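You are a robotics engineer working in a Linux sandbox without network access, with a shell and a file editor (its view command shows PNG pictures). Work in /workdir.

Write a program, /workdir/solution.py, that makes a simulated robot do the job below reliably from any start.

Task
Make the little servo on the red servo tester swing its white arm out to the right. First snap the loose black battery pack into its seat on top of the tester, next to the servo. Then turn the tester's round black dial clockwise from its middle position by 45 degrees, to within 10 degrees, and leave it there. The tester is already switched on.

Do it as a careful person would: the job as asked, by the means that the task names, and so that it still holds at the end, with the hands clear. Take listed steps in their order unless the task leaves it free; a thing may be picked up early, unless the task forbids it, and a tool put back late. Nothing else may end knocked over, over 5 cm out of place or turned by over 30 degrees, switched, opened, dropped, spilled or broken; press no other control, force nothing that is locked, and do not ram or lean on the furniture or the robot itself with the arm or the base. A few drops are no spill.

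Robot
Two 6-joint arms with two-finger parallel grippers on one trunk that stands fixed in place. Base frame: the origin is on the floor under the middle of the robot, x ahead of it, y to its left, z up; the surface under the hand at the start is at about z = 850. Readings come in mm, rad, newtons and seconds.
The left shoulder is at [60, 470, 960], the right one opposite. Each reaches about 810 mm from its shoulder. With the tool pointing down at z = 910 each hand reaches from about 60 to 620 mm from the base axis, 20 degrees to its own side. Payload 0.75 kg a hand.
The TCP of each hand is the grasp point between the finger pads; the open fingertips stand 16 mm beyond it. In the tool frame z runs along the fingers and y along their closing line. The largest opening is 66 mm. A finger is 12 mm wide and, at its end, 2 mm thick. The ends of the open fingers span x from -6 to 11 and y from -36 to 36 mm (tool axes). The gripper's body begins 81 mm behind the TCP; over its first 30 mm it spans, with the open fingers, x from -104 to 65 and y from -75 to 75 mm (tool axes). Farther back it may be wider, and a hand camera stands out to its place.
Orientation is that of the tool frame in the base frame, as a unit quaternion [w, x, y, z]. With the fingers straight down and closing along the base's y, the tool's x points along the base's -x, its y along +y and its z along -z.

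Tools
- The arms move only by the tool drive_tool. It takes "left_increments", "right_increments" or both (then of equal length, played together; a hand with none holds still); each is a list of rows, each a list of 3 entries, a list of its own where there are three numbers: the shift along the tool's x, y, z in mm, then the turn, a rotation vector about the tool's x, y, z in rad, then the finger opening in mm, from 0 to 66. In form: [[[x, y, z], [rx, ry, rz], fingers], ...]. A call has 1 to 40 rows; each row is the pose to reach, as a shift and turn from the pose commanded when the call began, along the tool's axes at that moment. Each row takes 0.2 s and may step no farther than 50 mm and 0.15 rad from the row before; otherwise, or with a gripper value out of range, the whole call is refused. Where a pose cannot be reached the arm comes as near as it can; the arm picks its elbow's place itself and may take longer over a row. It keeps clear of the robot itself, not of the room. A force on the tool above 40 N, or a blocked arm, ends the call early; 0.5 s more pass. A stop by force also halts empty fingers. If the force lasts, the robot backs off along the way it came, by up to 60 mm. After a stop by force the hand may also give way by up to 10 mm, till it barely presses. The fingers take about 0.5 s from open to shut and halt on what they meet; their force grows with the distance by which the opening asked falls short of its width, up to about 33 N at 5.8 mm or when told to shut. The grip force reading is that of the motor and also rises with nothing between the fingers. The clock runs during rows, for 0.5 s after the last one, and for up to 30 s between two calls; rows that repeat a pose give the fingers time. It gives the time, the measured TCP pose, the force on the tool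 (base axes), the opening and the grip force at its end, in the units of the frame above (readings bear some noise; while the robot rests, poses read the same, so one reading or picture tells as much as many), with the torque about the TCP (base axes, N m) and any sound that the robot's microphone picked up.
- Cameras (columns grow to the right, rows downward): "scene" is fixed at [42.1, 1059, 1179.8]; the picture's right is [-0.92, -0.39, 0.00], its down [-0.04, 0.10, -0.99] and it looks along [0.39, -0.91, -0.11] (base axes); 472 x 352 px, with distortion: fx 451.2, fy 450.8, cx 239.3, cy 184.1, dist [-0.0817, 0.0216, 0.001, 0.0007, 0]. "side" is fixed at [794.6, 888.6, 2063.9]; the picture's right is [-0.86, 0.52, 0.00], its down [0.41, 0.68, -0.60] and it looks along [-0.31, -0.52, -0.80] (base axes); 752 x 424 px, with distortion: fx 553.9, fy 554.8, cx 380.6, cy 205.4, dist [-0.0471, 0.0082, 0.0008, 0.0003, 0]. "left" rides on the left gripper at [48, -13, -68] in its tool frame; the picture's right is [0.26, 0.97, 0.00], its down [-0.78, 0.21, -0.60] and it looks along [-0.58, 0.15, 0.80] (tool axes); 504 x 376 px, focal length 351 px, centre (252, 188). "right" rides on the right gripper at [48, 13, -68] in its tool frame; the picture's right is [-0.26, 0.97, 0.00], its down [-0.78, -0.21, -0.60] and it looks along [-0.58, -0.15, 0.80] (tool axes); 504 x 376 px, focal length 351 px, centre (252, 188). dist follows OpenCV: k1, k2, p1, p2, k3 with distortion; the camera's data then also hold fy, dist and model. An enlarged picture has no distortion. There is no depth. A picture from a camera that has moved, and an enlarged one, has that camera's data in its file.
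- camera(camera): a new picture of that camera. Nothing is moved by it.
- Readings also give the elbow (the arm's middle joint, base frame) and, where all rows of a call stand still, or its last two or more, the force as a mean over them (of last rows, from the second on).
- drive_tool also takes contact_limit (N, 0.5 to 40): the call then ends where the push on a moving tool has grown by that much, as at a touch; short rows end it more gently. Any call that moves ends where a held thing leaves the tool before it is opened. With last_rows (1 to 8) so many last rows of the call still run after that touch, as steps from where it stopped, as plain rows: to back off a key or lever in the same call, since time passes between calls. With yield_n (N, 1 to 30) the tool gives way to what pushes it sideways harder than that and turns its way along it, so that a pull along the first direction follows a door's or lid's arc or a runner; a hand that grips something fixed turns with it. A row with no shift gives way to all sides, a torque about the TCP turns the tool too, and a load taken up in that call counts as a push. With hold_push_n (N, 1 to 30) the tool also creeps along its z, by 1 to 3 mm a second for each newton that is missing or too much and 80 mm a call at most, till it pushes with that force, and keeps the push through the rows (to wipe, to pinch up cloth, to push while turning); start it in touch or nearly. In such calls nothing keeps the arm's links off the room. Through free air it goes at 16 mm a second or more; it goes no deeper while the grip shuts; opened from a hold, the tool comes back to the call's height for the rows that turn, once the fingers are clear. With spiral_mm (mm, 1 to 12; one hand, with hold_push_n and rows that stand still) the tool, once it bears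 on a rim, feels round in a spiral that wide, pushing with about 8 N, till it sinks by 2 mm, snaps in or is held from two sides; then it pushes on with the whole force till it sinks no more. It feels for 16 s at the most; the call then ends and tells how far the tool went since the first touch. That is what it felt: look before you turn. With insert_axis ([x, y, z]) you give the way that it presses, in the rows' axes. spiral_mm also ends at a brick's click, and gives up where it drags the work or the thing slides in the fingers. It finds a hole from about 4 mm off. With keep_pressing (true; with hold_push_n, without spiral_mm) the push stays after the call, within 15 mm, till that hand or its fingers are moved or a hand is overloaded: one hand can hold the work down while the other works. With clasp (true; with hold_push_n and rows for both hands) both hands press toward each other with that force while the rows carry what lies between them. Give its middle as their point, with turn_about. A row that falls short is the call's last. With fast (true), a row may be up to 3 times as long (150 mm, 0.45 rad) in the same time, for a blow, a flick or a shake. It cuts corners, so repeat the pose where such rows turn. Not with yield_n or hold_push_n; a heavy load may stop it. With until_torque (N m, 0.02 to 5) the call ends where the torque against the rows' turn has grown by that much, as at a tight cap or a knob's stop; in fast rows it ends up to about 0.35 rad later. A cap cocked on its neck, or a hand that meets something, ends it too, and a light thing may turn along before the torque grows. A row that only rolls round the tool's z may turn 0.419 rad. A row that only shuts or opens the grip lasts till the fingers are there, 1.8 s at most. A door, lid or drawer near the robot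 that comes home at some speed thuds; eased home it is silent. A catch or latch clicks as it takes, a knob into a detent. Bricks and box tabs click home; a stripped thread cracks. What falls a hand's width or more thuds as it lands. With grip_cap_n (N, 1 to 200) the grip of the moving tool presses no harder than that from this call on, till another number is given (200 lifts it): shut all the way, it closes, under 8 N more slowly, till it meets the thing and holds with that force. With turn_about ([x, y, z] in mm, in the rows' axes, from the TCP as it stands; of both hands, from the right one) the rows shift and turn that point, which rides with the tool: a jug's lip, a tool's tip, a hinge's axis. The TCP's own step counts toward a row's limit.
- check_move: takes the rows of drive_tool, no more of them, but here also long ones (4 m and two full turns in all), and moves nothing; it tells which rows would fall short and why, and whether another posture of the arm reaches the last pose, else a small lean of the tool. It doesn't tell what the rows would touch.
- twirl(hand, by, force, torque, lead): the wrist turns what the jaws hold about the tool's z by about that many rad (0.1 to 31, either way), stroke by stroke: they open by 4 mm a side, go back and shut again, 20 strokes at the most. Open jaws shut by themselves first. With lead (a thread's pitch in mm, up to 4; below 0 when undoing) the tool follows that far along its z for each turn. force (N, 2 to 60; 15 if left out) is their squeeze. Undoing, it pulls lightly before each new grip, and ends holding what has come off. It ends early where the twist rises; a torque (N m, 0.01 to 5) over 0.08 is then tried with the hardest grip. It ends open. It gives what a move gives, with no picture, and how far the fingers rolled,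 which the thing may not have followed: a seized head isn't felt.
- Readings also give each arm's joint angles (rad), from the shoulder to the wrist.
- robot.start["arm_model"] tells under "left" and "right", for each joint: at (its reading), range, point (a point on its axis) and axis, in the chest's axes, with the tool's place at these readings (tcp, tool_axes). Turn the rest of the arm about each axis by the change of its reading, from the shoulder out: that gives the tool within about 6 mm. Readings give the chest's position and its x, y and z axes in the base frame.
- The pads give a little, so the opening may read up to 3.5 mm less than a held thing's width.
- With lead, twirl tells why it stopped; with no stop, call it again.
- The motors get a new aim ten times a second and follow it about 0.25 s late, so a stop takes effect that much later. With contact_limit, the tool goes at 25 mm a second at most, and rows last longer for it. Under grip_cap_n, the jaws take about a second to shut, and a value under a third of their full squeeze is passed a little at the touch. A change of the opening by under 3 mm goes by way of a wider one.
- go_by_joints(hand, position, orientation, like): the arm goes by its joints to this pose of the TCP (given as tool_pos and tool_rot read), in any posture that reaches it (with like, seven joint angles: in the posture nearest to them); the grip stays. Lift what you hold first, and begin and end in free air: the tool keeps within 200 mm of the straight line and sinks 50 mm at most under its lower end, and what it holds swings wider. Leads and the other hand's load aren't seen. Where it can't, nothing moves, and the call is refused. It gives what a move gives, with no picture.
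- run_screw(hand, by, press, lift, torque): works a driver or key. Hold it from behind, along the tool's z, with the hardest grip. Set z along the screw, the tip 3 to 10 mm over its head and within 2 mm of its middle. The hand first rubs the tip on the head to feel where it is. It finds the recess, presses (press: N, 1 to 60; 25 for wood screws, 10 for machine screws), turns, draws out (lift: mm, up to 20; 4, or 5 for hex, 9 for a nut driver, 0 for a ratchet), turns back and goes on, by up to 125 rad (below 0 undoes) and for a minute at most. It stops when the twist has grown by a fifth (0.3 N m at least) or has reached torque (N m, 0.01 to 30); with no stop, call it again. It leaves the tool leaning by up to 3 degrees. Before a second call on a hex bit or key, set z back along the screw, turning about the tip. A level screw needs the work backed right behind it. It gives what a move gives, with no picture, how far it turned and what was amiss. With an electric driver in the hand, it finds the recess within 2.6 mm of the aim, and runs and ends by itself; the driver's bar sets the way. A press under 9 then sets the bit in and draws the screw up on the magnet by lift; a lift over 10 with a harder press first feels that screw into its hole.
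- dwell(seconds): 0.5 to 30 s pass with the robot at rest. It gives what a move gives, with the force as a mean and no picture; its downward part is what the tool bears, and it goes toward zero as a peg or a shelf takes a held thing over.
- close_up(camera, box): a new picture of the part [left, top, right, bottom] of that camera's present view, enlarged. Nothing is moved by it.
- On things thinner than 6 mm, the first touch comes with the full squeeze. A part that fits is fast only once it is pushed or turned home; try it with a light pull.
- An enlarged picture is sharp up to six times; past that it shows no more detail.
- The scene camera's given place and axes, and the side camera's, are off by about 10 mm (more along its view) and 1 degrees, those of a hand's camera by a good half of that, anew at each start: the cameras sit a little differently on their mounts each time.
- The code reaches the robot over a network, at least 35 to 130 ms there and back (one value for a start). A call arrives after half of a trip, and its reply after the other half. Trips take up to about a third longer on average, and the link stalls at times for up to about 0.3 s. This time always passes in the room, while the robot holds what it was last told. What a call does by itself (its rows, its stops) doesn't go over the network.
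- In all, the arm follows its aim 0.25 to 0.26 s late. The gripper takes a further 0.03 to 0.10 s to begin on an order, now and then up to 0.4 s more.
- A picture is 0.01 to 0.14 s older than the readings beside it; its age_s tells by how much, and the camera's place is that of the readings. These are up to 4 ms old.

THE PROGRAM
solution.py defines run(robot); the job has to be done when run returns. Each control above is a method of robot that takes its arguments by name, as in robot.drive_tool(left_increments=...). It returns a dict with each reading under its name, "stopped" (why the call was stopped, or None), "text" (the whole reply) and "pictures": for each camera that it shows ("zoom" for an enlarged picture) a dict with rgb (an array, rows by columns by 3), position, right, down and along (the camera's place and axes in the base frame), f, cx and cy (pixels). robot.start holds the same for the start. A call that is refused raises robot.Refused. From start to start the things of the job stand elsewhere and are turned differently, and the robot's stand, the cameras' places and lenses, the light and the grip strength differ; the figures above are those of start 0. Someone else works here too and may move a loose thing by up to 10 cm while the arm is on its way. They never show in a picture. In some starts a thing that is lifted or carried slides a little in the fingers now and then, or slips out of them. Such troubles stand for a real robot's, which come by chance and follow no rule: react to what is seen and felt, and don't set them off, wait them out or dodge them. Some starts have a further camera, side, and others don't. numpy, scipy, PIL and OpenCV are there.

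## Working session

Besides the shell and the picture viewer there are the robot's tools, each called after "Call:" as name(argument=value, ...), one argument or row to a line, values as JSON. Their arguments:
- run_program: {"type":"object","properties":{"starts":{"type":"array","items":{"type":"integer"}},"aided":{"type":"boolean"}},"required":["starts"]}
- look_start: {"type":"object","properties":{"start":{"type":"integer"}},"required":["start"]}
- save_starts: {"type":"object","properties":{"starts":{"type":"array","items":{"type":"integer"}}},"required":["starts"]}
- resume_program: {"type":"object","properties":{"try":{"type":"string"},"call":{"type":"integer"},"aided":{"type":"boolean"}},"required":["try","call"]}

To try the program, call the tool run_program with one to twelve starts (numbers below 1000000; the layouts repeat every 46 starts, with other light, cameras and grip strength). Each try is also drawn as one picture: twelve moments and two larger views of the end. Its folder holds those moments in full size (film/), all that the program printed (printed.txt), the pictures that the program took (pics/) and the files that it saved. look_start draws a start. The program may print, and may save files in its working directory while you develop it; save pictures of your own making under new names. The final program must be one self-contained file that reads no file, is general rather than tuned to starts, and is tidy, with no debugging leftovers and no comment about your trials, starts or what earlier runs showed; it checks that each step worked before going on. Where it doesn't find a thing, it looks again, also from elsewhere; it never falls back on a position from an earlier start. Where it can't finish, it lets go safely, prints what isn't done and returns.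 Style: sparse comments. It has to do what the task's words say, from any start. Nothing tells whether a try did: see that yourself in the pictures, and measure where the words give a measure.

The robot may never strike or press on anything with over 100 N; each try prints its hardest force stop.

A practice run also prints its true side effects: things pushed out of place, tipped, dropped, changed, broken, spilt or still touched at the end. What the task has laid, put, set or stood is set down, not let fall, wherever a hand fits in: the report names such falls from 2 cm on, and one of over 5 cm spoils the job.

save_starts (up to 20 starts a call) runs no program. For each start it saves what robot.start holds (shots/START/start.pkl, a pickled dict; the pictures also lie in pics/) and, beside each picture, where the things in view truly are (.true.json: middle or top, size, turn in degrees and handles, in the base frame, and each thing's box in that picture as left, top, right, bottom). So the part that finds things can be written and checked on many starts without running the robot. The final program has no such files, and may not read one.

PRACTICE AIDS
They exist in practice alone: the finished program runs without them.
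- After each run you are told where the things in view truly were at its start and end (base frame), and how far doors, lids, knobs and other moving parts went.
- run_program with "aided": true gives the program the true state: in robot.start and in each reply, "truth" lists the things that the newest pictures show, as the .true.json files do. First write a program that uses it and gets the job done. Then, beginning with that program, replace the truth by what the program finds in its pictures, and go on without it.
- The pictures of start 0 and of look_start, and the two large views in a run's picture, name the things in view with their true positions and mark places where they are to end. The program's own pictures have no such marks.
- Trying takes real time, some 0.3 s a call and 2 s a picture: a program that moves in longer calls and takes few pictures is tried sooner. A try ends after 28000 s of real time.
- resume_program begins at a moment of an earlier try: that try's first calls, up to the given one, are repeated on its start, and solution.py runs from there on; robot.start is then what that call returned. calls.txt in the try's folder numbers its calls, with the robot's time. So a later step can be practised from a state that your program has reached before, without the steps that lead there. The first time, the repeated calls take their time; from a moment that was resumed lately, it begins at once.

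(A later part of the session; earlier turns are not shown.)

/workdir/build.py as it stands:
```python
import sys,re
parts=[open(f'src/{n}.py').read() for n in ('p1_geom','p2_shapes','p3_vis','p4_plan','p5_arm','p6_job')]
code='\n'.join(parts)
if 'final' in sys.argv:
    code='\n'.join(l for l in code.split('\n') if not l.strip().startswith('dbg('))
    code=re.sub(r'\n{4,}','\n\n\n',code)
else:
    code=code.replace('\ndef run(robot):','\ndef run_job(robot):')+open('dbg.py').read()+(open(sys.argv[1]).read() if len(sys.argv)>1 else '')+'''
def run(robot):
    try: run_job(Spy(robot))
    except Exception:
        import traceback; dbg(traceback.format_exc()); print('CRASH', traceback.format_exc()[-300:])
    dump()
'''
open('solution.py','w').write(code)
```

View /workdir/v/s38.png

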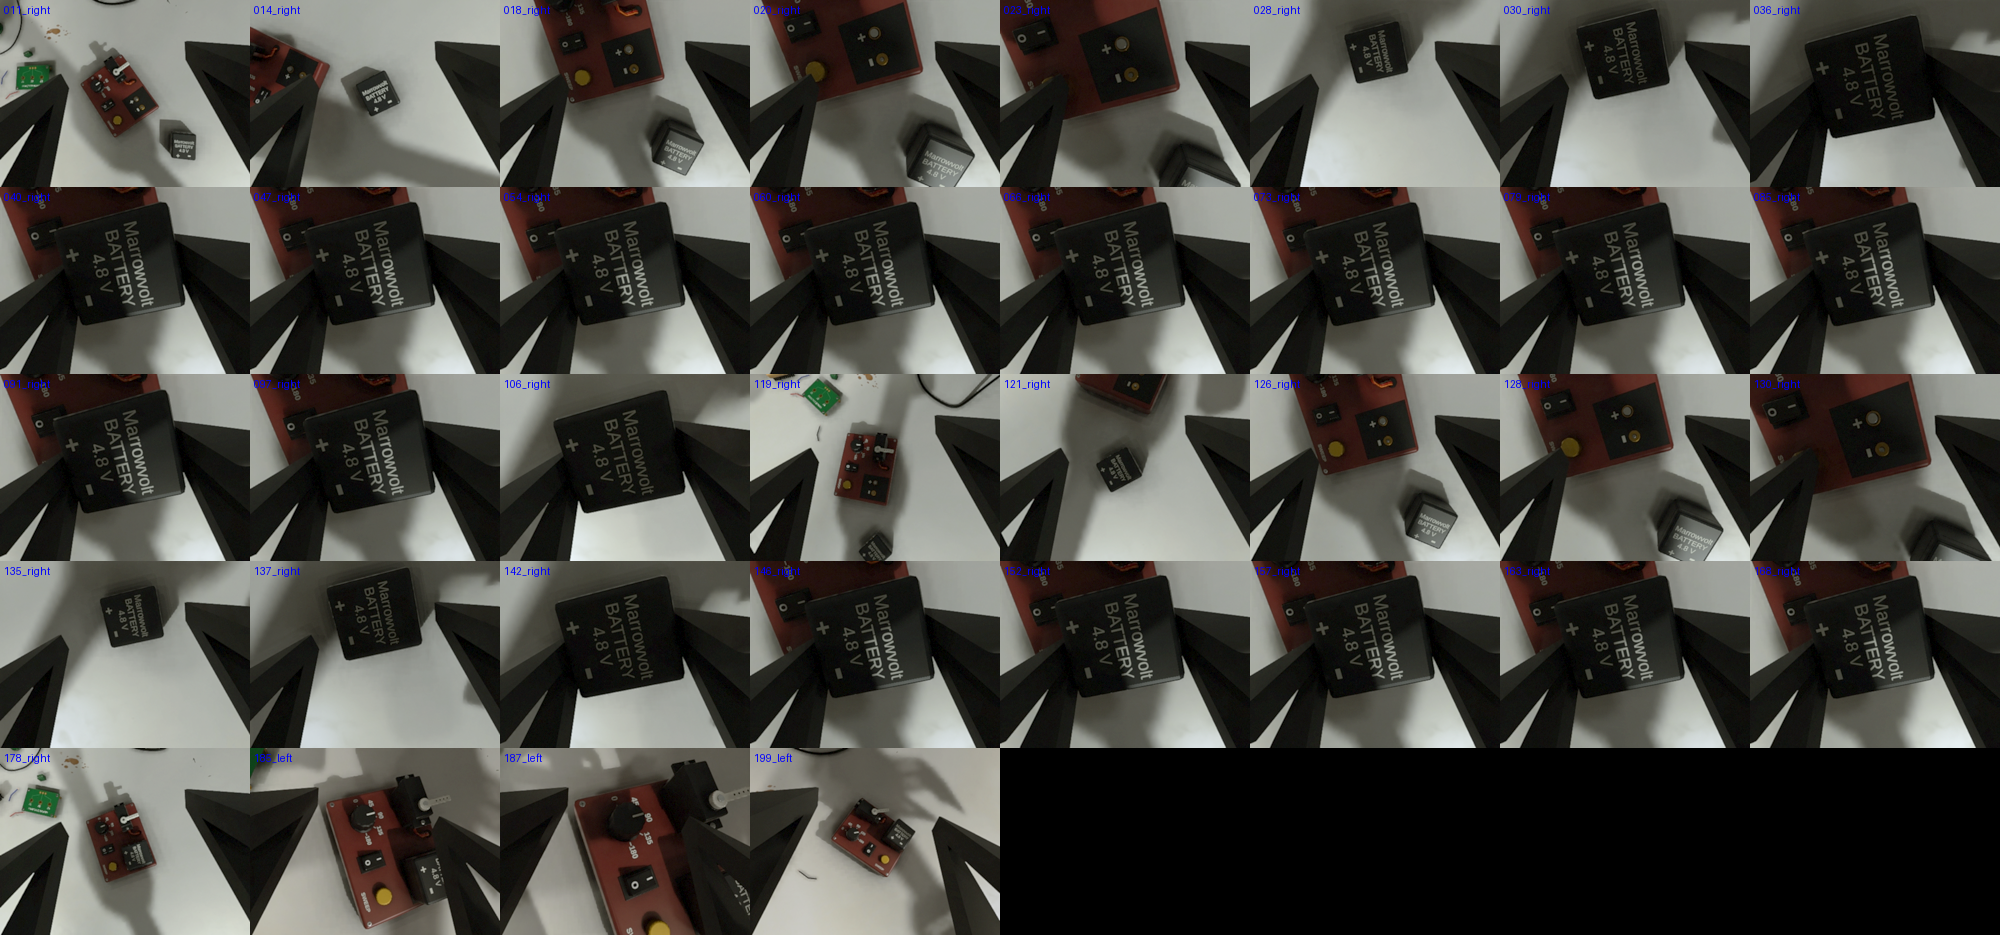

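View /workdir/v/s40.png

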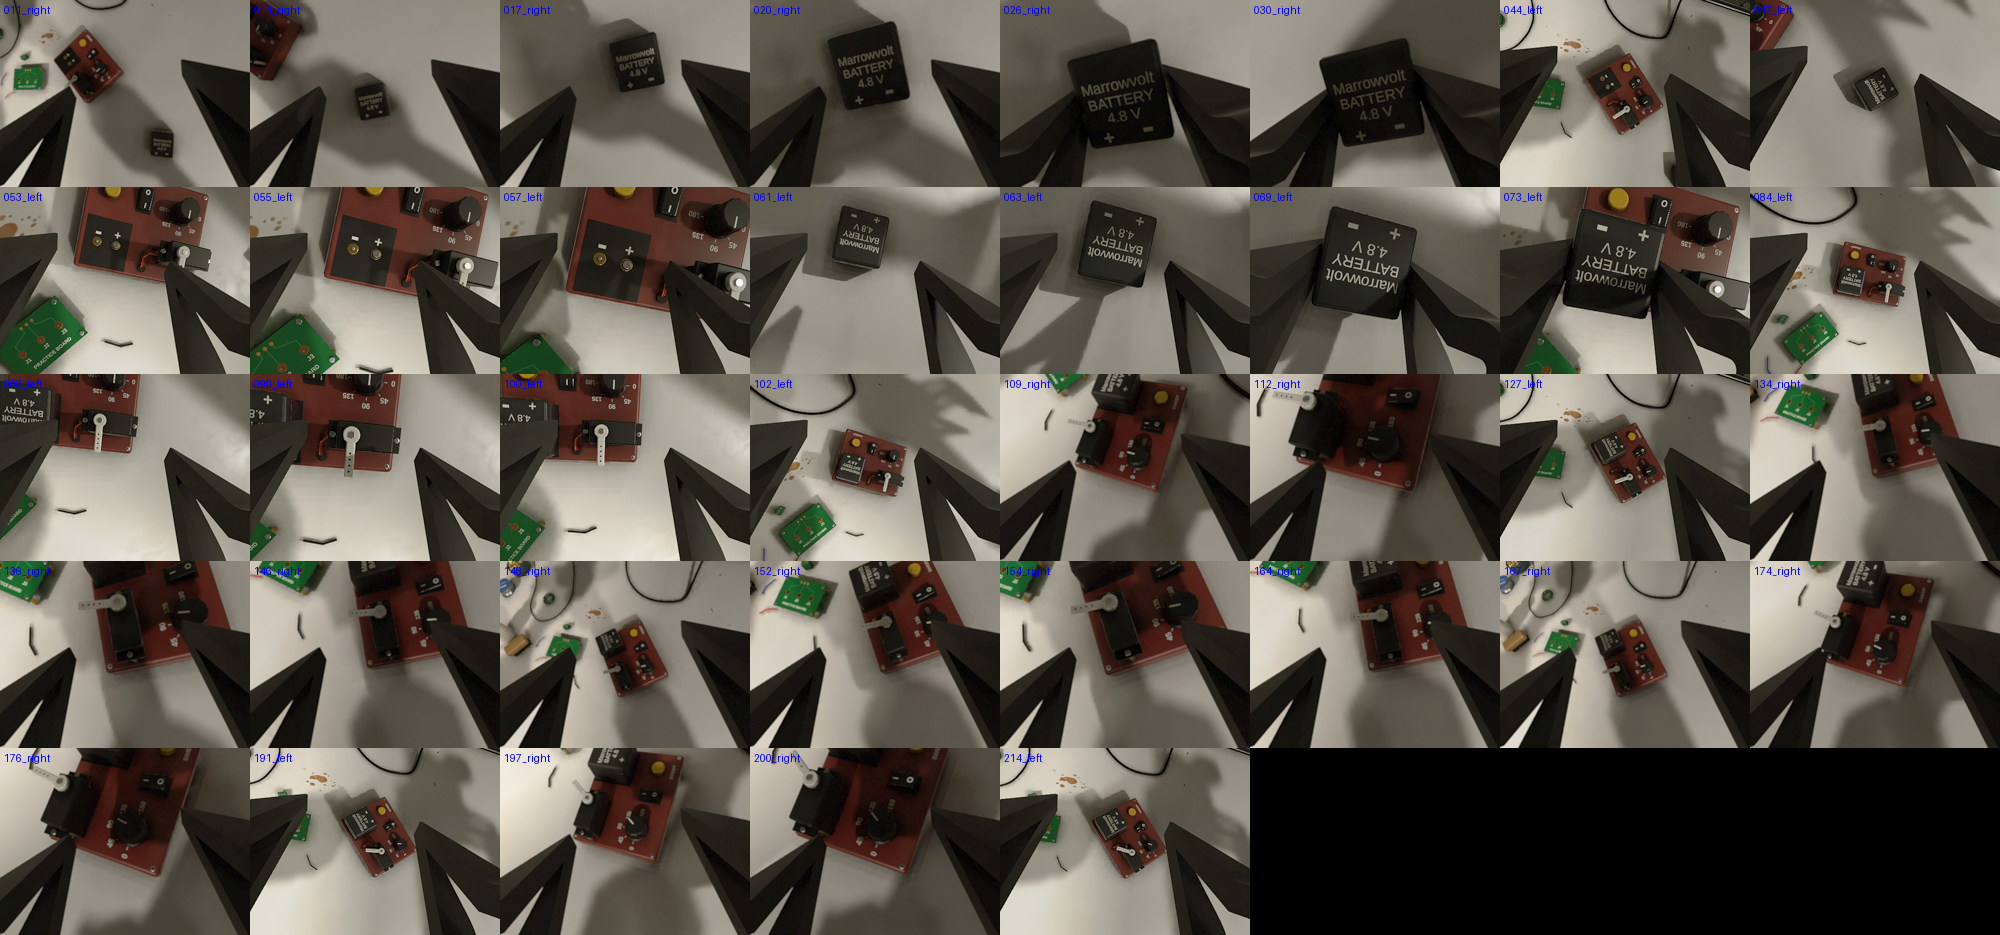

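View /workdir/v/s41.png

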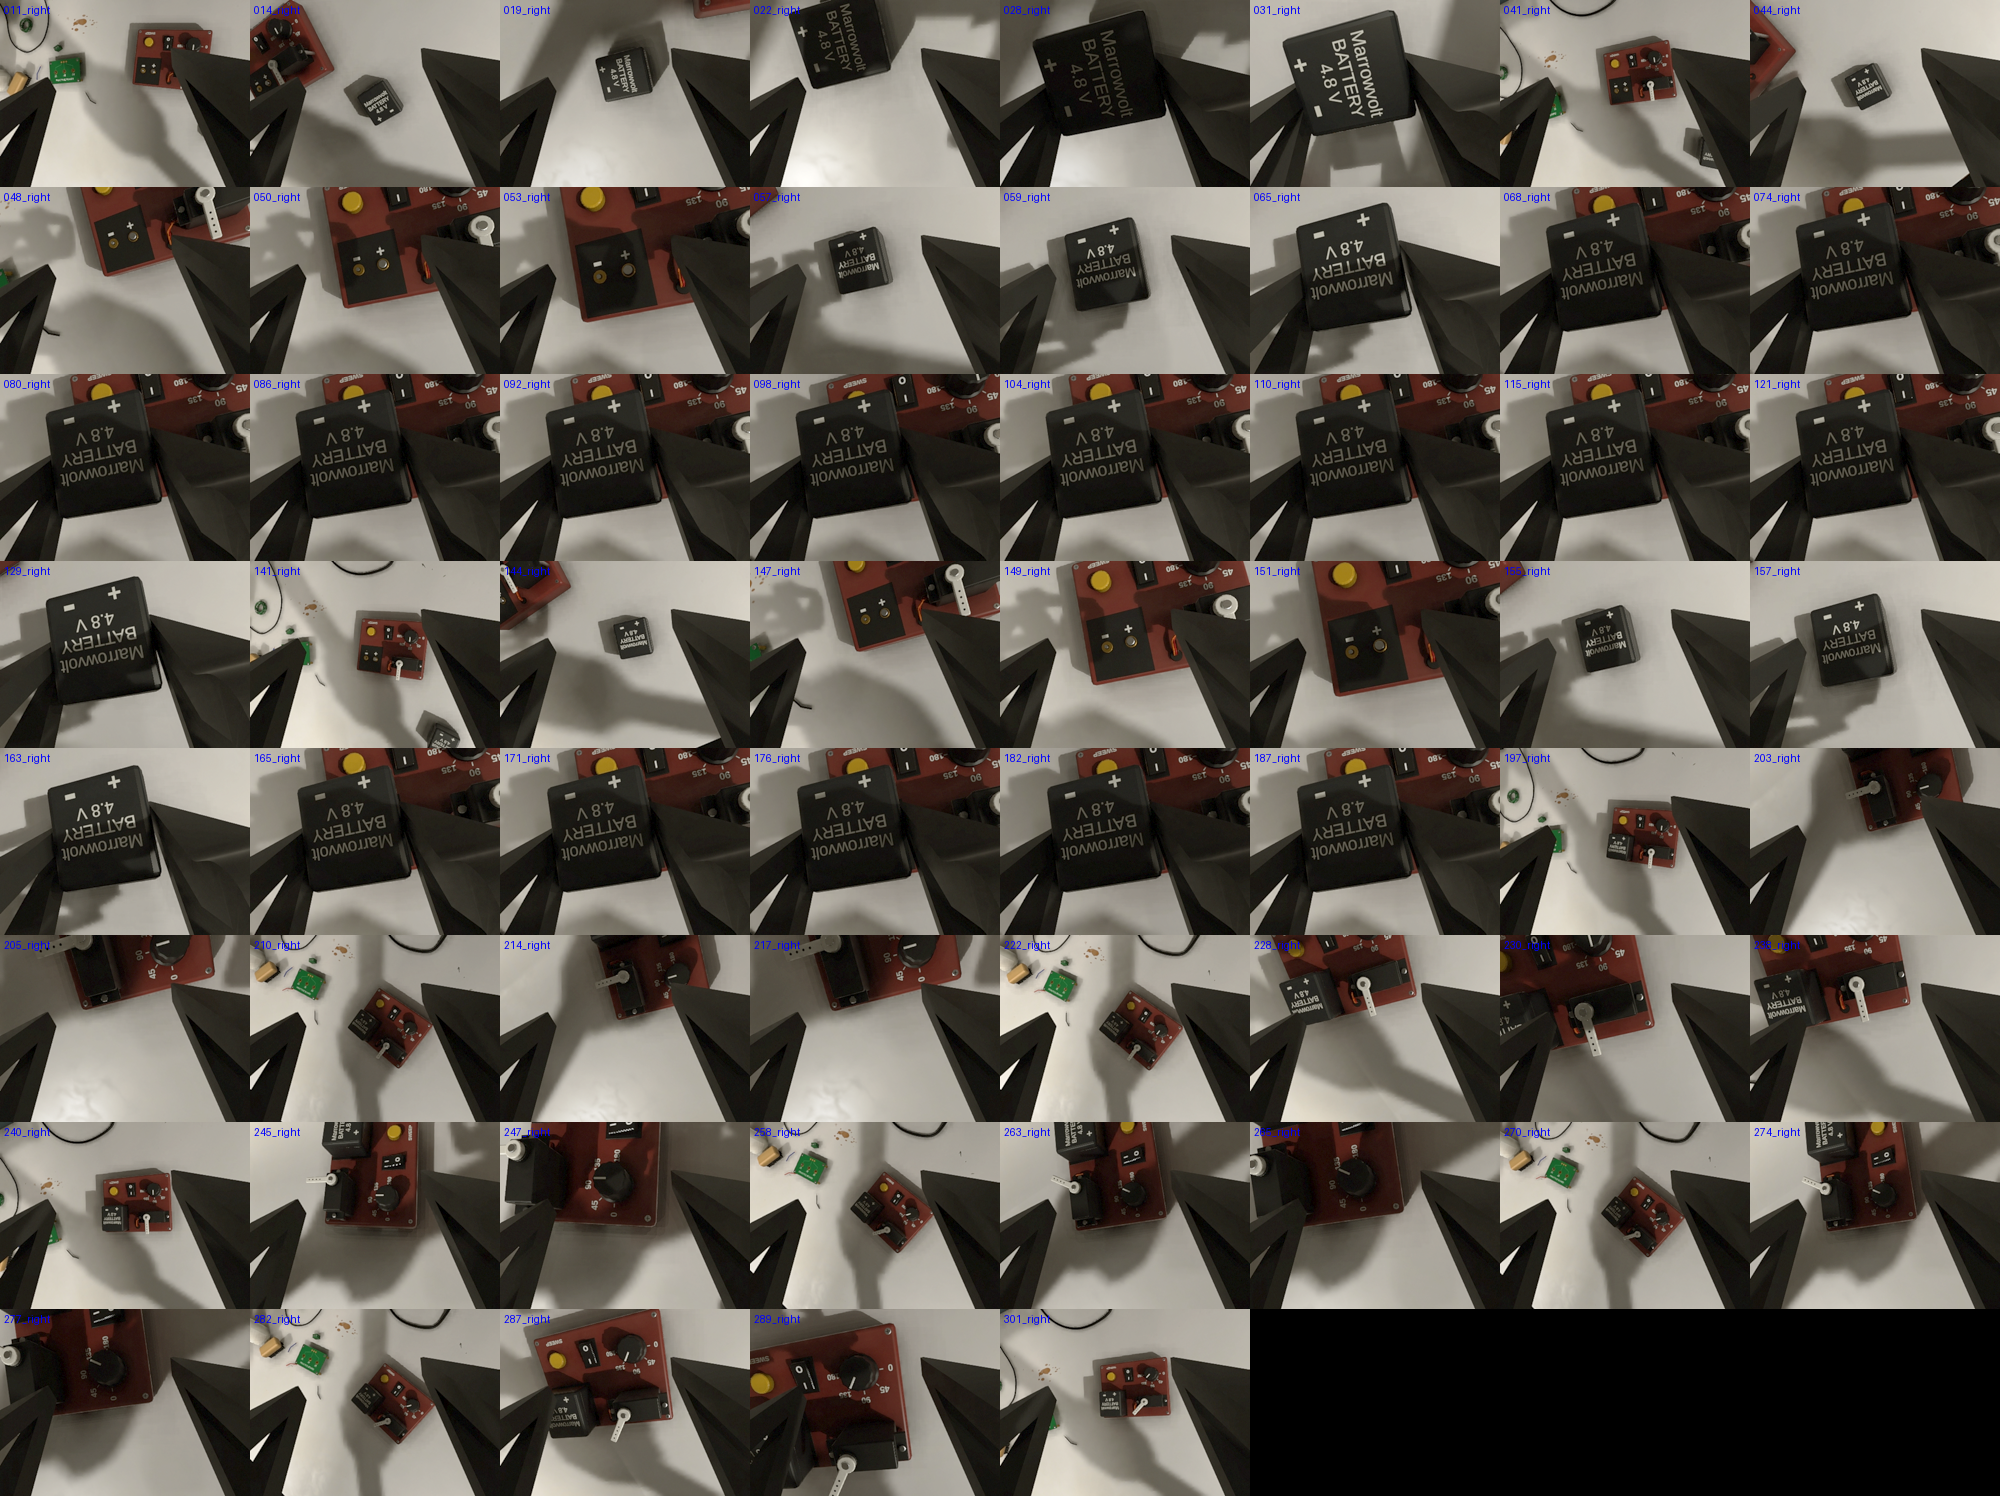

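View /workdir/v/s37.png

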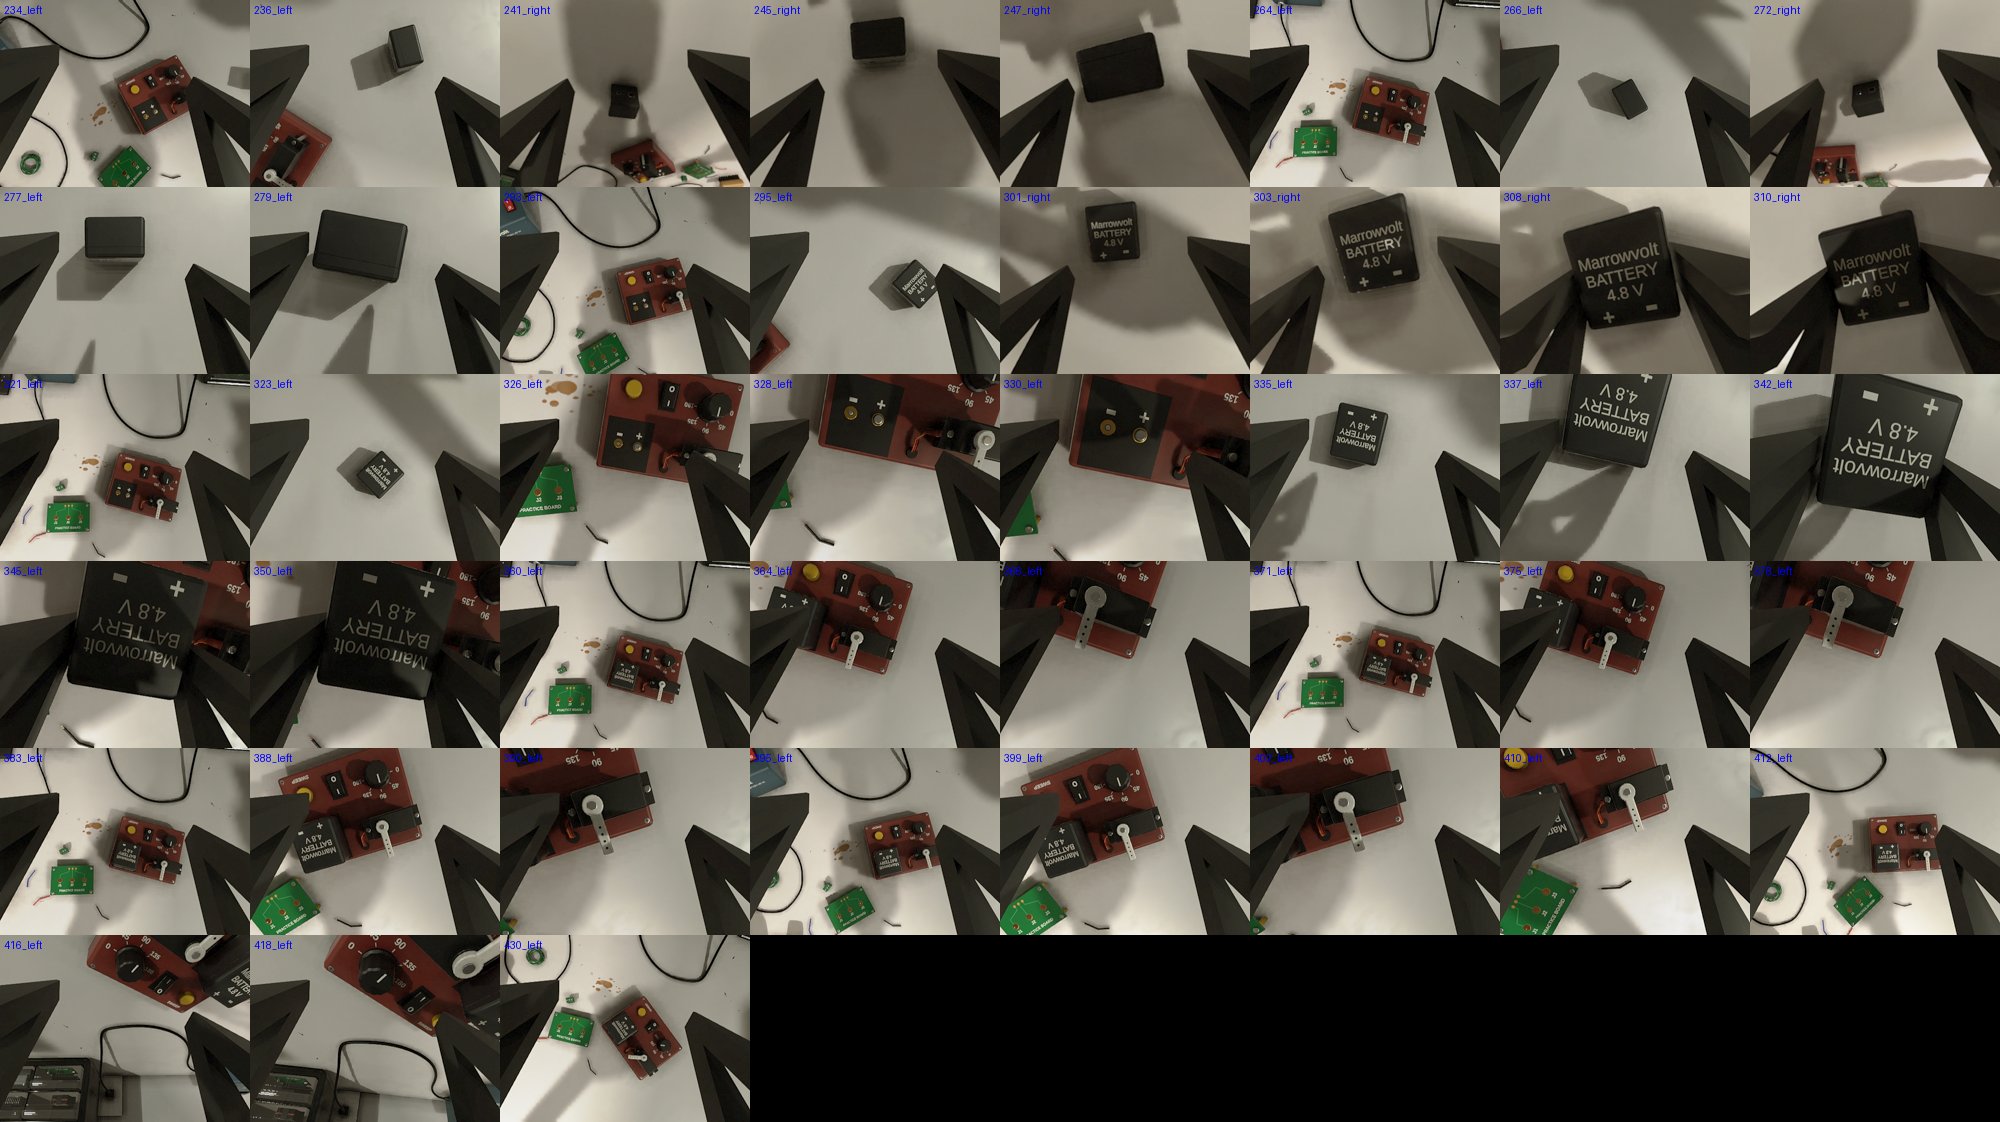

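```bash
cd /workdir && cp -r src old/src_032 && cat dbg.py d.sh k.sh; grep -n "dbg(" src/p6_job.py | cut -c1-220; python3 build.py
```

```text
import pickle as _pk, re as _re
np.set_printoptions(suppress=True, linewidth=170, precision=2, legacy='1.25')
_LOG = []
_OUT = []
_NOW = [0]
def dbg(*a):
    _OUT.append(f'{len(_LOG)-1:3d} {_NOW[0]:5.1f} ' + ' '.join(str(x) for x in a))
def show(T):
    return f"{T[:3,3].round(1)} r{degrees(rotvec(T)).round(1)}"
class Spy:
    def __init__(s, robot):
        s.r = robot; s.start = robot.start; s.Refused = robot.Refused; _LOG.append(('start', {}, robot.start))
    def __getattr__(s, name):
        def call(**k):
            r = getattr(s.r, name)(**k)
            _LOG.append((name, k, r if name in ('camera', 'close_up') else {a: b for a, b in r.items() if a != 'pictures'}))
            _NOW[0] = r.get('time_s', _NOW[0])
            extra = [l for l in r['text'].split('\n') if not _re.match(r'(left|right)[_ ]|chest|time_s|taken|stops so far|[\d.]+ times', l)]
            if extra: dbg('  #', name, extra)
            return r
        return call
def dump():
    _pk.dump(_LOG, open('log.pkl', 'wb')); open('dbg.txt', 'w').write('\n'.join(_OUT) + '\n')
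#!/bin/bash
# d.sh RUN [extra grep -v pattern]
grep -v "      miss\|    fingers${2:+\\|$2}" runs/$1/dbg.txt | grep '^ *[0-9]' | sed 's/  */ /g; s/\[ /[/g; s/\. / /g; s/\.\]/]/g' | cut -c1-${W:-150}
#!/bin/bash
# key lines of runs
for r in "$@"; do echo "== $r"; ./d.sh $r | grep "TROUBLE\|FORCED\|SHORT\|pack at\|Error\|pop\|SLIDE\|MOVE\|SEAT\|DIAL\|peck\|gripped\|turned\|dragged\|slid\|set down\|stopped\|held moved.*[0-9][0-9]\.\|past the pack.* 0\.[0-3][0-9]* [0-9]*$" | sed "s/# drive_tool \[//; s/: the force on the tool passed.*//; s/^ *\([0-9]*\) [0-9.]* /\1 /; s/ r\[[^]]*\]$//" | cut -c1-110 | tr '\n' '|'; echo; done
95:            dbg("  tester at", show(self.tester))
133:        dbg("  pack at", show(self.pack), self.label)
159:        dbg("  in seat", T is not None and show(inv(seat) @ T))
166:        dbg("  dial", angle and round(degrees(angle), 1))
237:            dbg("   close", hand, far, k, round(cost[k], 1), "jump", show(inv(guess) @ at), "q", arm.q)
253:        dbg("  gripped", arm.width, arm.squeeze, "off", show(inv(pack) @ arm.tool @ inv(GRASPS[k])))
266:        dbg("   held moved", show(inv(arm.tool @ arm.held) @ T))
285:        dbg("  set down", show(inv(above(0)) @ arm.tool))
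302:        dbg("MOVE PACK", hand, k, show(place), tip_over)
338:            dbg("  peck", target.round(1), show(landed), "->", show(inv(tester @ SEATED) @ arm.tool @ arm.held), self.link.snapped)
357:            dbg("SEAT", best, round((picks + wishes).min(), 1))
380:        dbg("SLIDE", best, show(move))
388:        dbg("  gripped servo", arm.width, arm.squeeze)
397:        dbg("  slid", show(inv(end) @ arm.tool))
403:        dbg("  dragged", show(self.dragged))
418:        dbg("DIAL", best, round(degrees(angle)))
429:        dbg("  gripped dial", arm.width, arm.squeeze, "off", show(inv(tester @ DIAL_GRIPS[k]) @ arm.tool))
436:        dbg("  turned", round(degrees(part)), "->", round(degrees(self.dial), 1))
499:            dbg("TROUBLE", repr(trouble))
500:            dbg(print("Setback:", str(trouble)[:70]))
```

Call:
run_program(
  starts=[38,41,45],
  aided=true,
)

```text
start 38: the program ran to its end; ended at 153 s after 63 calls; force stops 0; side effects: none; picture: runs/033_start38/film.png
truly, at the start (base frame, mm): servo tester middle [539.0, -18.0, 884.0], turned -142.0 degrees; servo angle dial middle [554.0, 24.0, 889.0], turned to -0.0 degrees (shut -90.0, open 90.0); sweep button middle [489.0, -22.0, 883.0], slid to -0.0 (shut 0.0, open 3.0); battery pack middle [450.0, -150.0, 865.0], turned -90.0 degrees; servo tester switch middle [517.0, 0.0, 882.0], turned to 12.0 degrees (shut -12.0, open 12.0); jumper wire middle [506.0, 128.0, 852.0], turned 50.0 degrees; servo horn middle [582.0, -27.0, 921.0], turned to -0.0 degrees (shut -92.0, open 92.0); practice board middle [570.0, 190.0, 858.0], turned -86.0 degrees; jumper wire middle [528.0, 252.0, 852.0], turned -55.0 degrees; flux brush middle [538.0, 325.0, 866.0], turned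 -32.0 degrees; jumper wire middle [569.0, 279.0, 852.0], turned -15.0 degrees; three-way terminal block middle [628.0, 215.0, 857.0], turned -62.0 degrees; alcohol dispenser dish middle [550.0, 400.0, 950.0], slid to -0.0 (shut 0.0, open 7.0)
truly, at the end (base frame, mm): servo tester middle [539.0, -17.0, 884.0], turned -143.0 degrees; servo angle dial middle [555.0, 25.0, 889.0], turned to 46.0 degrees (shut -90.0, open 90.0); alcohol dispenser dish middle [550.0, 400.0, 950.0], slid to -0.0 (shut 0.0, open 7.0); alcohol dispenser middle [550.0, 400.0, 894.0], turned -90.0 degrees; flux brush middle [538.0, 325.0, 866.0], turned -32.0 degrees; vise crank middle [540.0, 633.0, 886.0], turned to 0.0 degrees (shut 0.0, open 3960.0); jumper wire middle [528.0, 252.0, 852.0], turned -55.0 degrees; jumper wire middle [569.0, 279.0, 852.0], turned -15.0 degrees
truly, parts that move: servo angle dial turns from -90 (shut) to 90 (open) degrees: -0 at the start, -0 to 46 on the way, 46 at the end; sweep button slides from 0 (shut) to 3 (open) mm: -0 at the start, -0 to -0 on the way, -0 at the end; servo tester switch turns from -12 (shut) to 12 (open) degrees: 12 at the start, 12 to 12 on the way, 12 at the end; servo horn turns from -92 (shut) to 92 (open) degrees: -0 at the start, -0 to 45.6 on the way, 45.6 at the end; alcohol dispenser dish slides from 0 (shut) to 7 (open) mm: -0 at the start, -0 to -0 on the way, -0 at the end; vise crank turns from 0 (shut) to 3960 (open) degrees: 0 at the start, 0 to 0 on the way, 0 at the end
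Done.

start 41: the program ran to its end; ended at 805 s after 400 calls; force stops 0; side effects: none; picture: runs/033_start41/film.png
truly, at the start (base frame, mm): servo tester middle [587.0, -102.0, 884.0], turned 84.0 degrees; servo angle dial middle [607.0, -142.0, 889.0], turned to -0.0 degrees (shut -90.0, open 90.0); battery pack middle [450.0, -200.0, 865.0], turned -90.0 degrees; jumper wire middle [506.0, 78.0, 852.0], turned 50.0 degrees; servo horn middle [551.0, -126.0, 921.0], turned to -0.0 degrees (shut -92.0, open 92.0); jumper wire middle [528.0, 202.0, 852.0], turned -55.0 degrees; practice board middle [570.0, 140.0, 858.0], turned -86.0 degrees; sweep button middle [619.0, -63.0, 883.0], slid to -0.0 (shut 0.0, open 3.0); flux brush middle [538.0, 275.0, 866.0], turned -32.0 degrees; servo tester switch middle [615.0, -99.0, 882.0], turned to 12.0 degrees (shut -12.0, open 12.0); jumper wire middle [569.0, 229.0, 852.0], turned -15.0 degrees; three-way terminal block middle [628.0, 165.0, 857.0], turned -62.0 degrees; alcohol dispenser dish middle [550.0, 350.0, 950.0], slid to -0.0 (shut 0.0, open 7.0); alcohol dispenser middle [550.0, 350.0, 894.0], turned -90.0 degrees
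truly, at the end (base frame, mm): servo tester middle [586.0, -108.0, 884.0], turned 78.0 degrees; servo angle dial middle [601.0, -150.0, 889.0], turned to 47.0 degrees (shut -90.0, open 90.0); alcohol dispenser dish middle [550.0, 350.0, 950.0], slid to -0.0 (shut 0.0, open 7.0); alcohol dispenser middle [550.0, 350.0, 894.0], turned -90.0 degrees; vise crank middle [540.0, 583.0, 886.0], turned to 0.0 degrees (shut 0.0, open 3960.0); printed block middle [555.0, 472.0, 863.0], turned -66.0 degrees; flux brush middle [538.0, 275.0, 866.0], turned -32.0 degrees; vise jaw middle [630.0, 585.0, 885.0], slid to 0.0 (shut 0.0, open 44.0)
truly, parts that move: servo angle dial turns from -90 (shut) to 90 (open) degrees: -0 at the start, -0 to 47 on the way, 47 at the end; servo horn turns from -92 (shut) to 92 (open) degrees: -0 at the start, -0 to 46.7 on the way, 46.7 at the end; sweep button slides from 0 (shut) to 3 (open) mm: -0 at the start, -0 to -0 on the way, -0 at the end; servo tester switch turns from -12 (shut) to 12 (open) degrees: 12 at the start, 12 to 12 on the way, 12 at the end; alcohol dispenser dish slides from 0 (shut) to 7 (open) mm: -0 at the start, -0 to -0 on the way, -0 at the end; vise crank turns from 0 (shut) to 3960 (open) degrees: 0 at the start, 0 to 0 on the way, 0 at the end; vise jaw slides from 0 (shut) to 44 (open) mm: 0 at the start, 0 to 0 on the way, 0 at the end
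Setback: the pack didn't snap in
Setback: the pack didn't snap in
Setback: the pack didn't snap in
Setback: the tester is not where it was
Setback: the tester is not where it was
Setback: the tester is not where it was
Done.

start 45: the program ran to its end; ended at 168 s after 80 calls; force stops 1, the hardest at 40 N; side effects: none; picture: runs/033_start45/film.png
truly, at the start (base frame, mm): servo tester middle [506.0, -102.0, 884.0], turned 178.0 degrees; servo angle dial middle [545.0, -79.0, 889.0], turned to -0.0 degrees (shut -90.0, open 90.0); battery pack middle [450.0, -200.0, 865.0], turned -90.0 degrees; servo horn middle [533.0, -136.0, 921.0], turned to -0.0 degrees (shut -92.0, open 92.0); sweep button middle [465.0, -73.0, 883.0], slid to -0.0 (shut 0.0, open 3.0); jumper wire middle [506.0, 78.0, 852.0], turned 50.0 degrees; servo tester switch middle [501.0, -74.0, 882.0], turned to 12.0 degrees (shut -12.0, open 12.0); jumper wire middle [529.0, 201.0, 852.0], turned -55.0 degrees; practice board middle [570.0, 140.0, 858.0], turned -86.0 degrees; flux brush middle [538.0, 275.0, 866.0], turned -32.0 degrees; jumper wire middle [569.0, 229.0, 852.0], turned -15.0 degrees; alcohol dispenser dish middle [550.0, 350.0, 950.0], slid to -0.0 (shut 0.0, open 7.0); three-way terminal block middle [628.0, 165.0, 857.0], turned -62.0 degrees; alcohol dispenser middle [550.0, 350.0, 894.0], turned -90.0 degrees
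truly, at the end (base frame, mm): servo tester middle [507.0, -101.0, 884.0], turned 180.0 degrees; servo angle dial middle [546.0, -77.0, 889.0], turned to 46.3 degrees (shut -90.0, open 90.0); alcohol dispenser dish middle [550.0, 350.0, 950.0], slid to -0.0 (shut 0.0, open 7.0); alcohol dispenser middle [550.0, 350.0, 894.0], turned -90.0 degrees; vise crank middle [540.0, 583.0, 886.0], turned to 0.0 degrees (shut 0.0, open 3960.0); printed block middle [555.0, 472.0, 863.0], turned -66.0 degrees; flux brush middle [538.0, 275.0, 866.0], turned -32.0 degrees; battery pack middle [469.0, -126.0, 896.0], turned 179.0 degrees; vise jaw middle [630.0, 585.0, 885.0], slid to 0.0 (shut 0.0, open 44.0)
truly, parts that move: servo angle dial turns from -90 (shut) to 90 (open) degrees: -0 at the start, -1 to 46.3 on the way, 46.3 at the end; servo horn turns from -92 (shut) to 92 (open) degrees: -0 at the start, -0.7 to 46.2 on the way, 46.2 at the end; sweep button slides from 0 (shut) to 3 (open) mm: -0 at the start, -0 to -0 on the way, -0 at the end; servo tester switch turns from -12 (shut) to 12 (open) degrees: 12 at the start, 12 to 12 on the way, 12 at the end; alcohol dispenser dish slides from 0 (shut) to 7 (open) mm: -0 at the start, -0 to -0 on the way, -0 at the end; vise crank turns from 0 (shut) to 3960 (open) degrees: 0 at the start, 0 to 0 on the way, 0 at the end; vise jaw slides from 0 (shut) to 44 (open) mm: 0 at the start, 0 to 0 on the way, 0 at the end
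Done.
```

```bash
cd /workdir && W=135 ./d.sh 033_start41 | grep -v "tester at\|pack at" | head -130
```

```text
 8 23.7 tester [611 -125 891.2] r[-9.5 2.1 85.6] 0.88 255
 8 23.7 boxes 0.35 [714 309] 23; 0.34 [731 339] 15; 0.21 [389 -112] 15;
 8 23.7 boxes -0.00 [547 -97] 23; -0.00 [547 -97] 15; -0.00 [579 -57] 23;
 8 23.7 boxes 0.17 [648 256] 23; -0.00 [733 -67] 23; -0.00 [736 -70] 15;
 8 23.7 boxes 0.84 [477 -205] 15; 0.83 [483 -207] 23; -0.00 [663 -145] 23;
 10 32.7 tester [589.2 -102.8 877.2] r[-8.9 2.7 89.2] 0.87 174
 10 32.7 boxes 0.91 [453 -194] 15; 0.78 [453 -194] 23;
 11 32.7 label [451.5 -191.2 860.3] r[2.3 2.9 -84.5] 0.97
 11 32.7 MOVE PACK right 29 [420 -200 865] r[0 0 60] False
 14 49.6 label [446 -199.3 859.6] r[8.3 -7.7 -82.4] 0.18
 14 49.6 label [452.5 -209.4 852 ] r[1 -8.7 -83.1] 0.97
 14 49.6 close right 80 29 0.1 jump [18.2 -0.8 -13 ] r[6.1 -5.3 1.3] q [0.43 0.33 1.54 0.43 1.16 1.74]
 16 52.2 label [444.2 -201.7 852.7] r[0.7 -6.6 -82.2] 0.98
 16 52.2 close right 30 29 0.1 jump [-8.4 -7.2 2.3] r[-1.5 1.3 1 ] q [0.44 0.34 1.73 0.36 0.89 1.67]
 19 57.4 gripped 47.7 31.9 off [-1 2.1 1.9] r[0.6 0.3 -0 ]
 21 59.2 label [445.5 -197.5 871.8] r[-0.6 -7.2 -80.8] 0.98
 21 59.2 held moved [-3.9 2.7 2.4] r[-0.1 -0.8 1.2]
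 23 66.0 label [417.7 -202 895.7] r[0.4 -1.6 61.2] 0.99
 23 66.0 held moved [-0.1 0 -0 ] r[0 -0.1 -0.1]
 25 71.7 set down [0.3 1.1 0.7] r[-0.3 0.4 -0.2]
 31 82.8 tester [606 -127.3 884.4] r[-8.9 2.2 85.7] 0.85 312
 31 82.8 boxes 0.29 [447 -170] 15; 0.15 [437 -175] 23; 0.12 [588 113] 15;
 31 82.8 boxes -0.00 [567 -145] 23; -0.00 [567 -145] 15; -0.00 [547 -101] 23;
 33 90.7 tester [530.5 -106 915.8] r[16 -5.7 90.7] 0.29 15
 33 90.7 boxes 0.98 [427 -204] 15; 0.83 [428 -206] 23; -0.00 [371 -163] 23;
 34 90.7 label [428.2 -206.4 868 ] r[-6.8 -2.9 62 ] 0.96
 34 90.7 SEAT ('right', 43) 1.1
 36 97.2 tester [597.3 -96.1 897.2] r[-9.1 1.7 88.2] 0.89 174
 36 97.2 close right 80 43 1.1 jump [-1.3 -9.7 17.2] r[-5 6.7 2.5] q [0.91 0.74 0.91 -0.66 1.14 -1.99]
 38 100.0 tester [594.3 -92.3 897.6] r[-9.7 1.8 88.3] 0.92 223
 38 100.0 close right 40 43 1.3 jump [3.6 3 1.1] r[-0.3 0.5 0.2] q [0.91 0.84 0.86 -0.79 1.11 -2.01]
 40 102.4 tester [592.8 -89.8 896.7] r[-9.6 1.7 88.6] 0.97 204
 40 102.4 close right 15 43 1.4 jump [2.5 1.6 -0.4] r[-0 -0.1 0.2] q [0.9 0.87 0.86 -0.81 1.08 -1.98]
 43 110.8 label [429 -201.9 873.6] r[-12.2 4.7 61.2] 0.18
 43 110.8 label [424.3 -191.2 874.3] r[-5.2 -0.9 63.5] 0.97
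 43 110.8 close right 80 43 0.5 jump [11.7 10.6 9.3] r[-4.7 1.8 1.4] q [1 0.28 1.77 -0.82 1.16 -1.29]
 45 113.2 label [421.7 -185.8 874.7] r[-5.4 -0.3 64 ] 0.97
 45 113.2 close right 30 43 0.6 jump [3.6 4.7 0.9] r[0.2 0.5 0.5] q [1.02 0.4 1.77 -0.93 1.13 -1.18]
 48 118.2 gripped 43.3 31.5 off [1.4 -0.9 0.2] r[0 -0.1 0.1]
 50 119.9 label [418.6 -183.3 891.2] r[-5.2 -0.1 64.5] 0.96
 50 119.9 held moved [1.9 2.9 -0.2] r[-0.2 0.1 0.4]
 52 126.3 label [562.6 -47.1 929.1] r[-9.4 2.3 88.5] 0.98
 52 126.3 held moved [-0.1 0.1 -0.1] r[0.1 0.1 -0 ]
 52 126.3 past the pack [-1.8 -0.9 -0 ] r[0 0 -0.2] 0.87 48
 55 133.7 peck [0 0] [0.3 0.5 3.4] r[0.4 0.3 -0 ] -> [0.2 0.8 2.1] r[0.4 0.4 -0.2] False
 57 135.7 label [564.1 -46.5 932.4] r[-8.7 1.1 88.3] 0.98
 57 135.7 held moved [0 0 0.3] r[0.1 -0.9 -0.3]
 57 135.7 past the pack [-2.1 -0.7 0 ] r[0 0 -0.2] 0.72 41
 60 142.9 peck [-0.8 -1.2] [-0.7 -0.5 3.3] r[0.1 0.4 -0.1] -> [-0.6 -0.5 2.1] r[0 0.3 -0.4] False
 62 144.9 label [563.6 -47.2 929.8] r[-9.3 1.8 88.4] 0.98
 62 144.9 held moved [-0.1 -0.2 0.2] r[0.2 -0.2 -0.1]
 62 144.9 past the pack [-1.4 -0.6 -0 ] r[0 0 -0.1] 0.8 45
 65 152.1 peck [1.6 -1.6] [1.1 -1.8 2.7] r[0.2 -0.1 -0.2] -> [1.4 -1.9 2.6] r[0.2 -0.3 -0.4] False
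 67 154.2 label [564.5 -45.3 934.6] r[-9.2 1.4 88.5] 0.98
 67 154.2 held moved [0.3 -0.3 0.1] r[-0.1 -0.2 0.1]
 67 154.2 past the pack [-2.3 -2 0 ] r[-0 -0 -0.1] 0.71 46
 70 161.3 peck [-1.2 2 ] [-2.1 1.8 6.5] r[-0.2 -0.2 -0.1] -> [-1.9 2.7 2.4] r[-0.2 0.1 -0.1] False
 72 163.3 label [565.9 -50 928.1] r[-9.8 2.4 88.5] 0.98
 72 163.3 held moved [-0.3 0.3 -0.1] r[0.3 0.2 -0.2]
 72 163.3 past the pack [0.5 1.5 -0 ] r[0 0 0.1] 0.83 50
 75 170.4 peck [2.4 0.8] [4 -0 8] r[0 -0.2 -0.1] -> [4.7 0.3 2.7] r[0.3 0.2 -0.1] False
 77 172.4 label [567.3 -47.8 935.9] r[-9.6 0.9 88.4] 0.98
 77 172.4 held moved [0.1 -0.1 -0 ] r[-0.3 -0.2 -0.1]
 77 172.4 past the pack [-0.2 1.5 0 ] r[-0 0 -0.1] 0.79 44
 80 179.7 peck [1.2 2.4] [1.1 2.6 4.4] r[-0 -0 0.2] -> [1.2 2.7 2.7] r[0 0 0.1] False
 82 181.7 label [565.7 -49.6 931.5] r[-9.5 2.3 88.4] 0.98
 82 181.7 held moved [-0.2 0.1 -0 ] r[0.3 0.3 0.1]
 82 181.7 past the pack [0.3 1.7 0 ] r[-0 -0 -0.1] 0.77 44
 85 189.1 peck [-2 -2] [-2 -2.2 6.2] r[0 -0.1 0.1] -> [-1.7 -1.4 1.9] r[0 0.1 0.1] False
 87 191.2 label [566.1 -48.1 934.6] r[-9.2 1.3 88.2] 0.98
 87 191.2 held moved [0.2 -0 0.1] r[0.1 -0.4 -0.1]
 87 191.2 past the pack [0.2 1.1 -0 ] r[0 0 -0.1] 0.75 43
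 90 198.3 peck [2 0.4] [2 0.1 5.6] r[0.3 -0 -0.2] -> [2.1 0.7 2.5] r[0.5 0.1 0 ] False
 92 200.3 label [565.9 -48.6 930.7] r[-9.5 2.3 88.5] 0.98
 92 200.3 held moved [-0.1 0 -0 ] r[0.2 0.2 0 ]
 92 200.3 past the pack [0.5 1.7 0 ] r[-0 -0 -0] 0.83 48
 95 207.5 peck [-3.2 0 ] [-3.1 -0.8 5 ] r[-0.1 0 0.2] -> [-3.2 -0.8 2 ] r[-0.2 0.3 0.1] False
 97 209.6 label [564.6 -49 926.2] r[-9.7 2 88.6] 0.98
 97 209.6 held moved [0.1 -0 -0 ] r[-0 -0.1 -0 ]
 97 209.6 past the pack [1 2.3 0 ] r[-0 -0 0.1] 0.72 41
100 216.8 peck [0 -3.2] [-0.8 -2.7 3.3] r[-0.1 0.4 -0.3] -> [-0.4 -2.8 2.1] r[-0.2 0.4 -0.2] False
101 218.8 TROUBLE Trouble("the pack didn't snap in")
101 218.8 None
103 225.9 label [421.3 -183.2 906.3] r[-3.9 -0.9 64.2] 0.96
103 225.9 held moved [-0.1 -0 0.1] r[0.6 0 -0 ]
105 231.6 set down [0.5 -0.5 -0.3] r[-0.6 0.1 -1.1]
114 248.0 tester [606.2 -129.6 878.2] r[-9.4 2.5 85.9] 0.79 290
114 248.0 boxes 0.61 [439 -172] 15; 0.56 [424 -187] 23; 0.13 [575 122] 15;
116 255.1 tester [558.9 -93.8 878.6] r[5.5 -4 87.9] 0.15 31
116 255.1 boxes 0.85 [430 -207] 23; 0.70 [430 -205] 15; 0.04 [402 -134] 15;
117 255.1 label [430.9 -208.2 869.1] r[-8.8 -5.1 62 ] 0.97
117 255.1 SEAT ('right', 43) 1.1
119 262.1 tester [598.1 -97.4 897.9] r[-9.5 1.6 88.1] 0.92 193
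119 262.1 close right 80 43 1.1 jump [-3.1 -11.5 17.9] r[-5.3 6.9 2.1] q [0.9 0.73 0.9 -0.66 1.13 -2 ]
121 264.9 tester [594.4 -92.4 897.5] r[-9.7 1.9 88.4] 0.88 226
121 264.9 close right 40 43 1.3 jump [4.9 3.8 0.5] r[0 0.3 0.3] q [0.91 0.83 0.87 -0.8 1.1 -2.01]
123 267.3 tester [592.4 -89.2 896.3] r[-9.3 1.6 88.7] 0.95 196
123 267.3 close right 15 43 1.4 jump [3.2 2.1 -0.6] r[0 -0.5 0.3] q [0.9 0.86 0.89 -0.81 1.07 -1.98]
126 275.7 label [428.5 -201.5 872.7] r[-7.1 3.3 61.6] 0.15
126 275.7 label [424.5 -190.9 873.5] r[-5.7 -1 63.8] 0.96
126 275.7 close right 80 43 0.5 jump [12.3 13.8 8.5] r[-5.1 2 1.7] q [0.99 0.28 1.77 -0.81 1.17 -1.29]
128 278.0 label [421.7 -185 874.7] r[-5.5 -0.3 64.2] 0.97
128 278.0 close right 30 43 0.7 jump [4 5 1.8] r[0.5 0.5 0.4] q [1.02 0.4 1.78 -0.94 1.13 -1.18]
131 283.3 gripped 43.6 32.2 off [-0.2 -1 0.3] r[-0.3 -0.1 -0.4]
133 285.1 label [418.1 -184.1 891.3] r[-5.5 -0 63.8] 0.97
133 285.1 held moved [0.3 2.5 -0.3] r[0.1 0.1 -0.3]
135 291.5 label [561.3 -47 926.3] r[-9.4 2.7 88.8] 0.98
135 291.5 held moved [0.1 0 0.1] r[-0 0 0.1]
135 291.5 past the pack [-1.4 -1 0 ] r[-0 0 -0.2] 0.76 39
138 298.2 peck [0 0] [-0.2 1.3 3.2] r[0.4 0.3 0.2] -> [-0.7 1.2 1.9] r[0.4 0.4 0.1] False
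140 300.3 label [563 -46.4 930.8] r[-8.7 1.2 88.2] 0.98
140 300.3 held moved [-0.1 -0.2 0.3] r[-0.3 -0.8 -0.2]
140 300.3 past the pack [-2.5 -1.1 0 ] r[-0 -0 -0.1] 0.85 46
143 307.3 peck [0 -1.2] [-0.6 -2.5 5.8] r[-0.2 0.2 0.1] -> [0.3 -3.6 4.3] r[-0.1 0.1 -0.1] False
145 309.3 label [564.5 -47.5 933.6] r[-8.2 2.1 88.7] 0.98
145 309.3 held moved [-0.1 0 0.2] r[1 -0.1 0 ]
145 309.3 past the pack [-0.5 -0.2 -0 ] r[0 0 -0] 0.71 40
148 316.5 peck [1.2 -0.4] [1.2 -1 4.4] r[0.1 -0.2 -0.1] -> [1.2 -0.8 2 ] r[-0.1 -0.4 -0.1] False
150 318.6 label [565.2 -48.4 934 ] r[-8.5 1.6 88.6] 0.98
150 318.6 held moved [0.2 -0.1 0.3] r[0.7 -0.3 -0.1]
150 318.6 past the pack [0.3 -0 -0 ] r[-0 -0 -0] 0.76 42
153 325.7 peck [-2 -0.4] [-1.2 0 5.8] r[0.1 0.1 -0.2] -> [-1.2 0.6 2.5] r[0.1 0.2 -0.2] False
155 327.7 label [564.2 -48.8 930.1] r[-9.5 2 88.5] 0.98
155 327.7 held moved [-0.1 0.1 0 ] r[0.3 0 -0 ]
155 327.7 past the pack [0.9 0.5 -0 ] r[-0 -0 0.1] 0.82 47
158 334.9 peck [2 1.2] [1.3 0.4 5.9] r[-0.1 -0.1 0.2] -> [1.5 0.6 2.8] r[0 0 0.1] False
160 336.9 label [564.5 -48.1 932.2] r[-9.4 1.8 88.7] 0.98
160 336.9 held moved [0.1 -0.2 0.1] r[-0.1 -0.1 0 ]
160 336.9 past the pack [0.8 0.3 -0 ] r[0 -0 0] 0.83 48
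163 344.3 peck [-2.4 2 ] [-3 1.9 5.2] r[0 0.1 -0.4] -> [-2.6 2.2 3.2] r[0.1 0.3 -0.2] False
```

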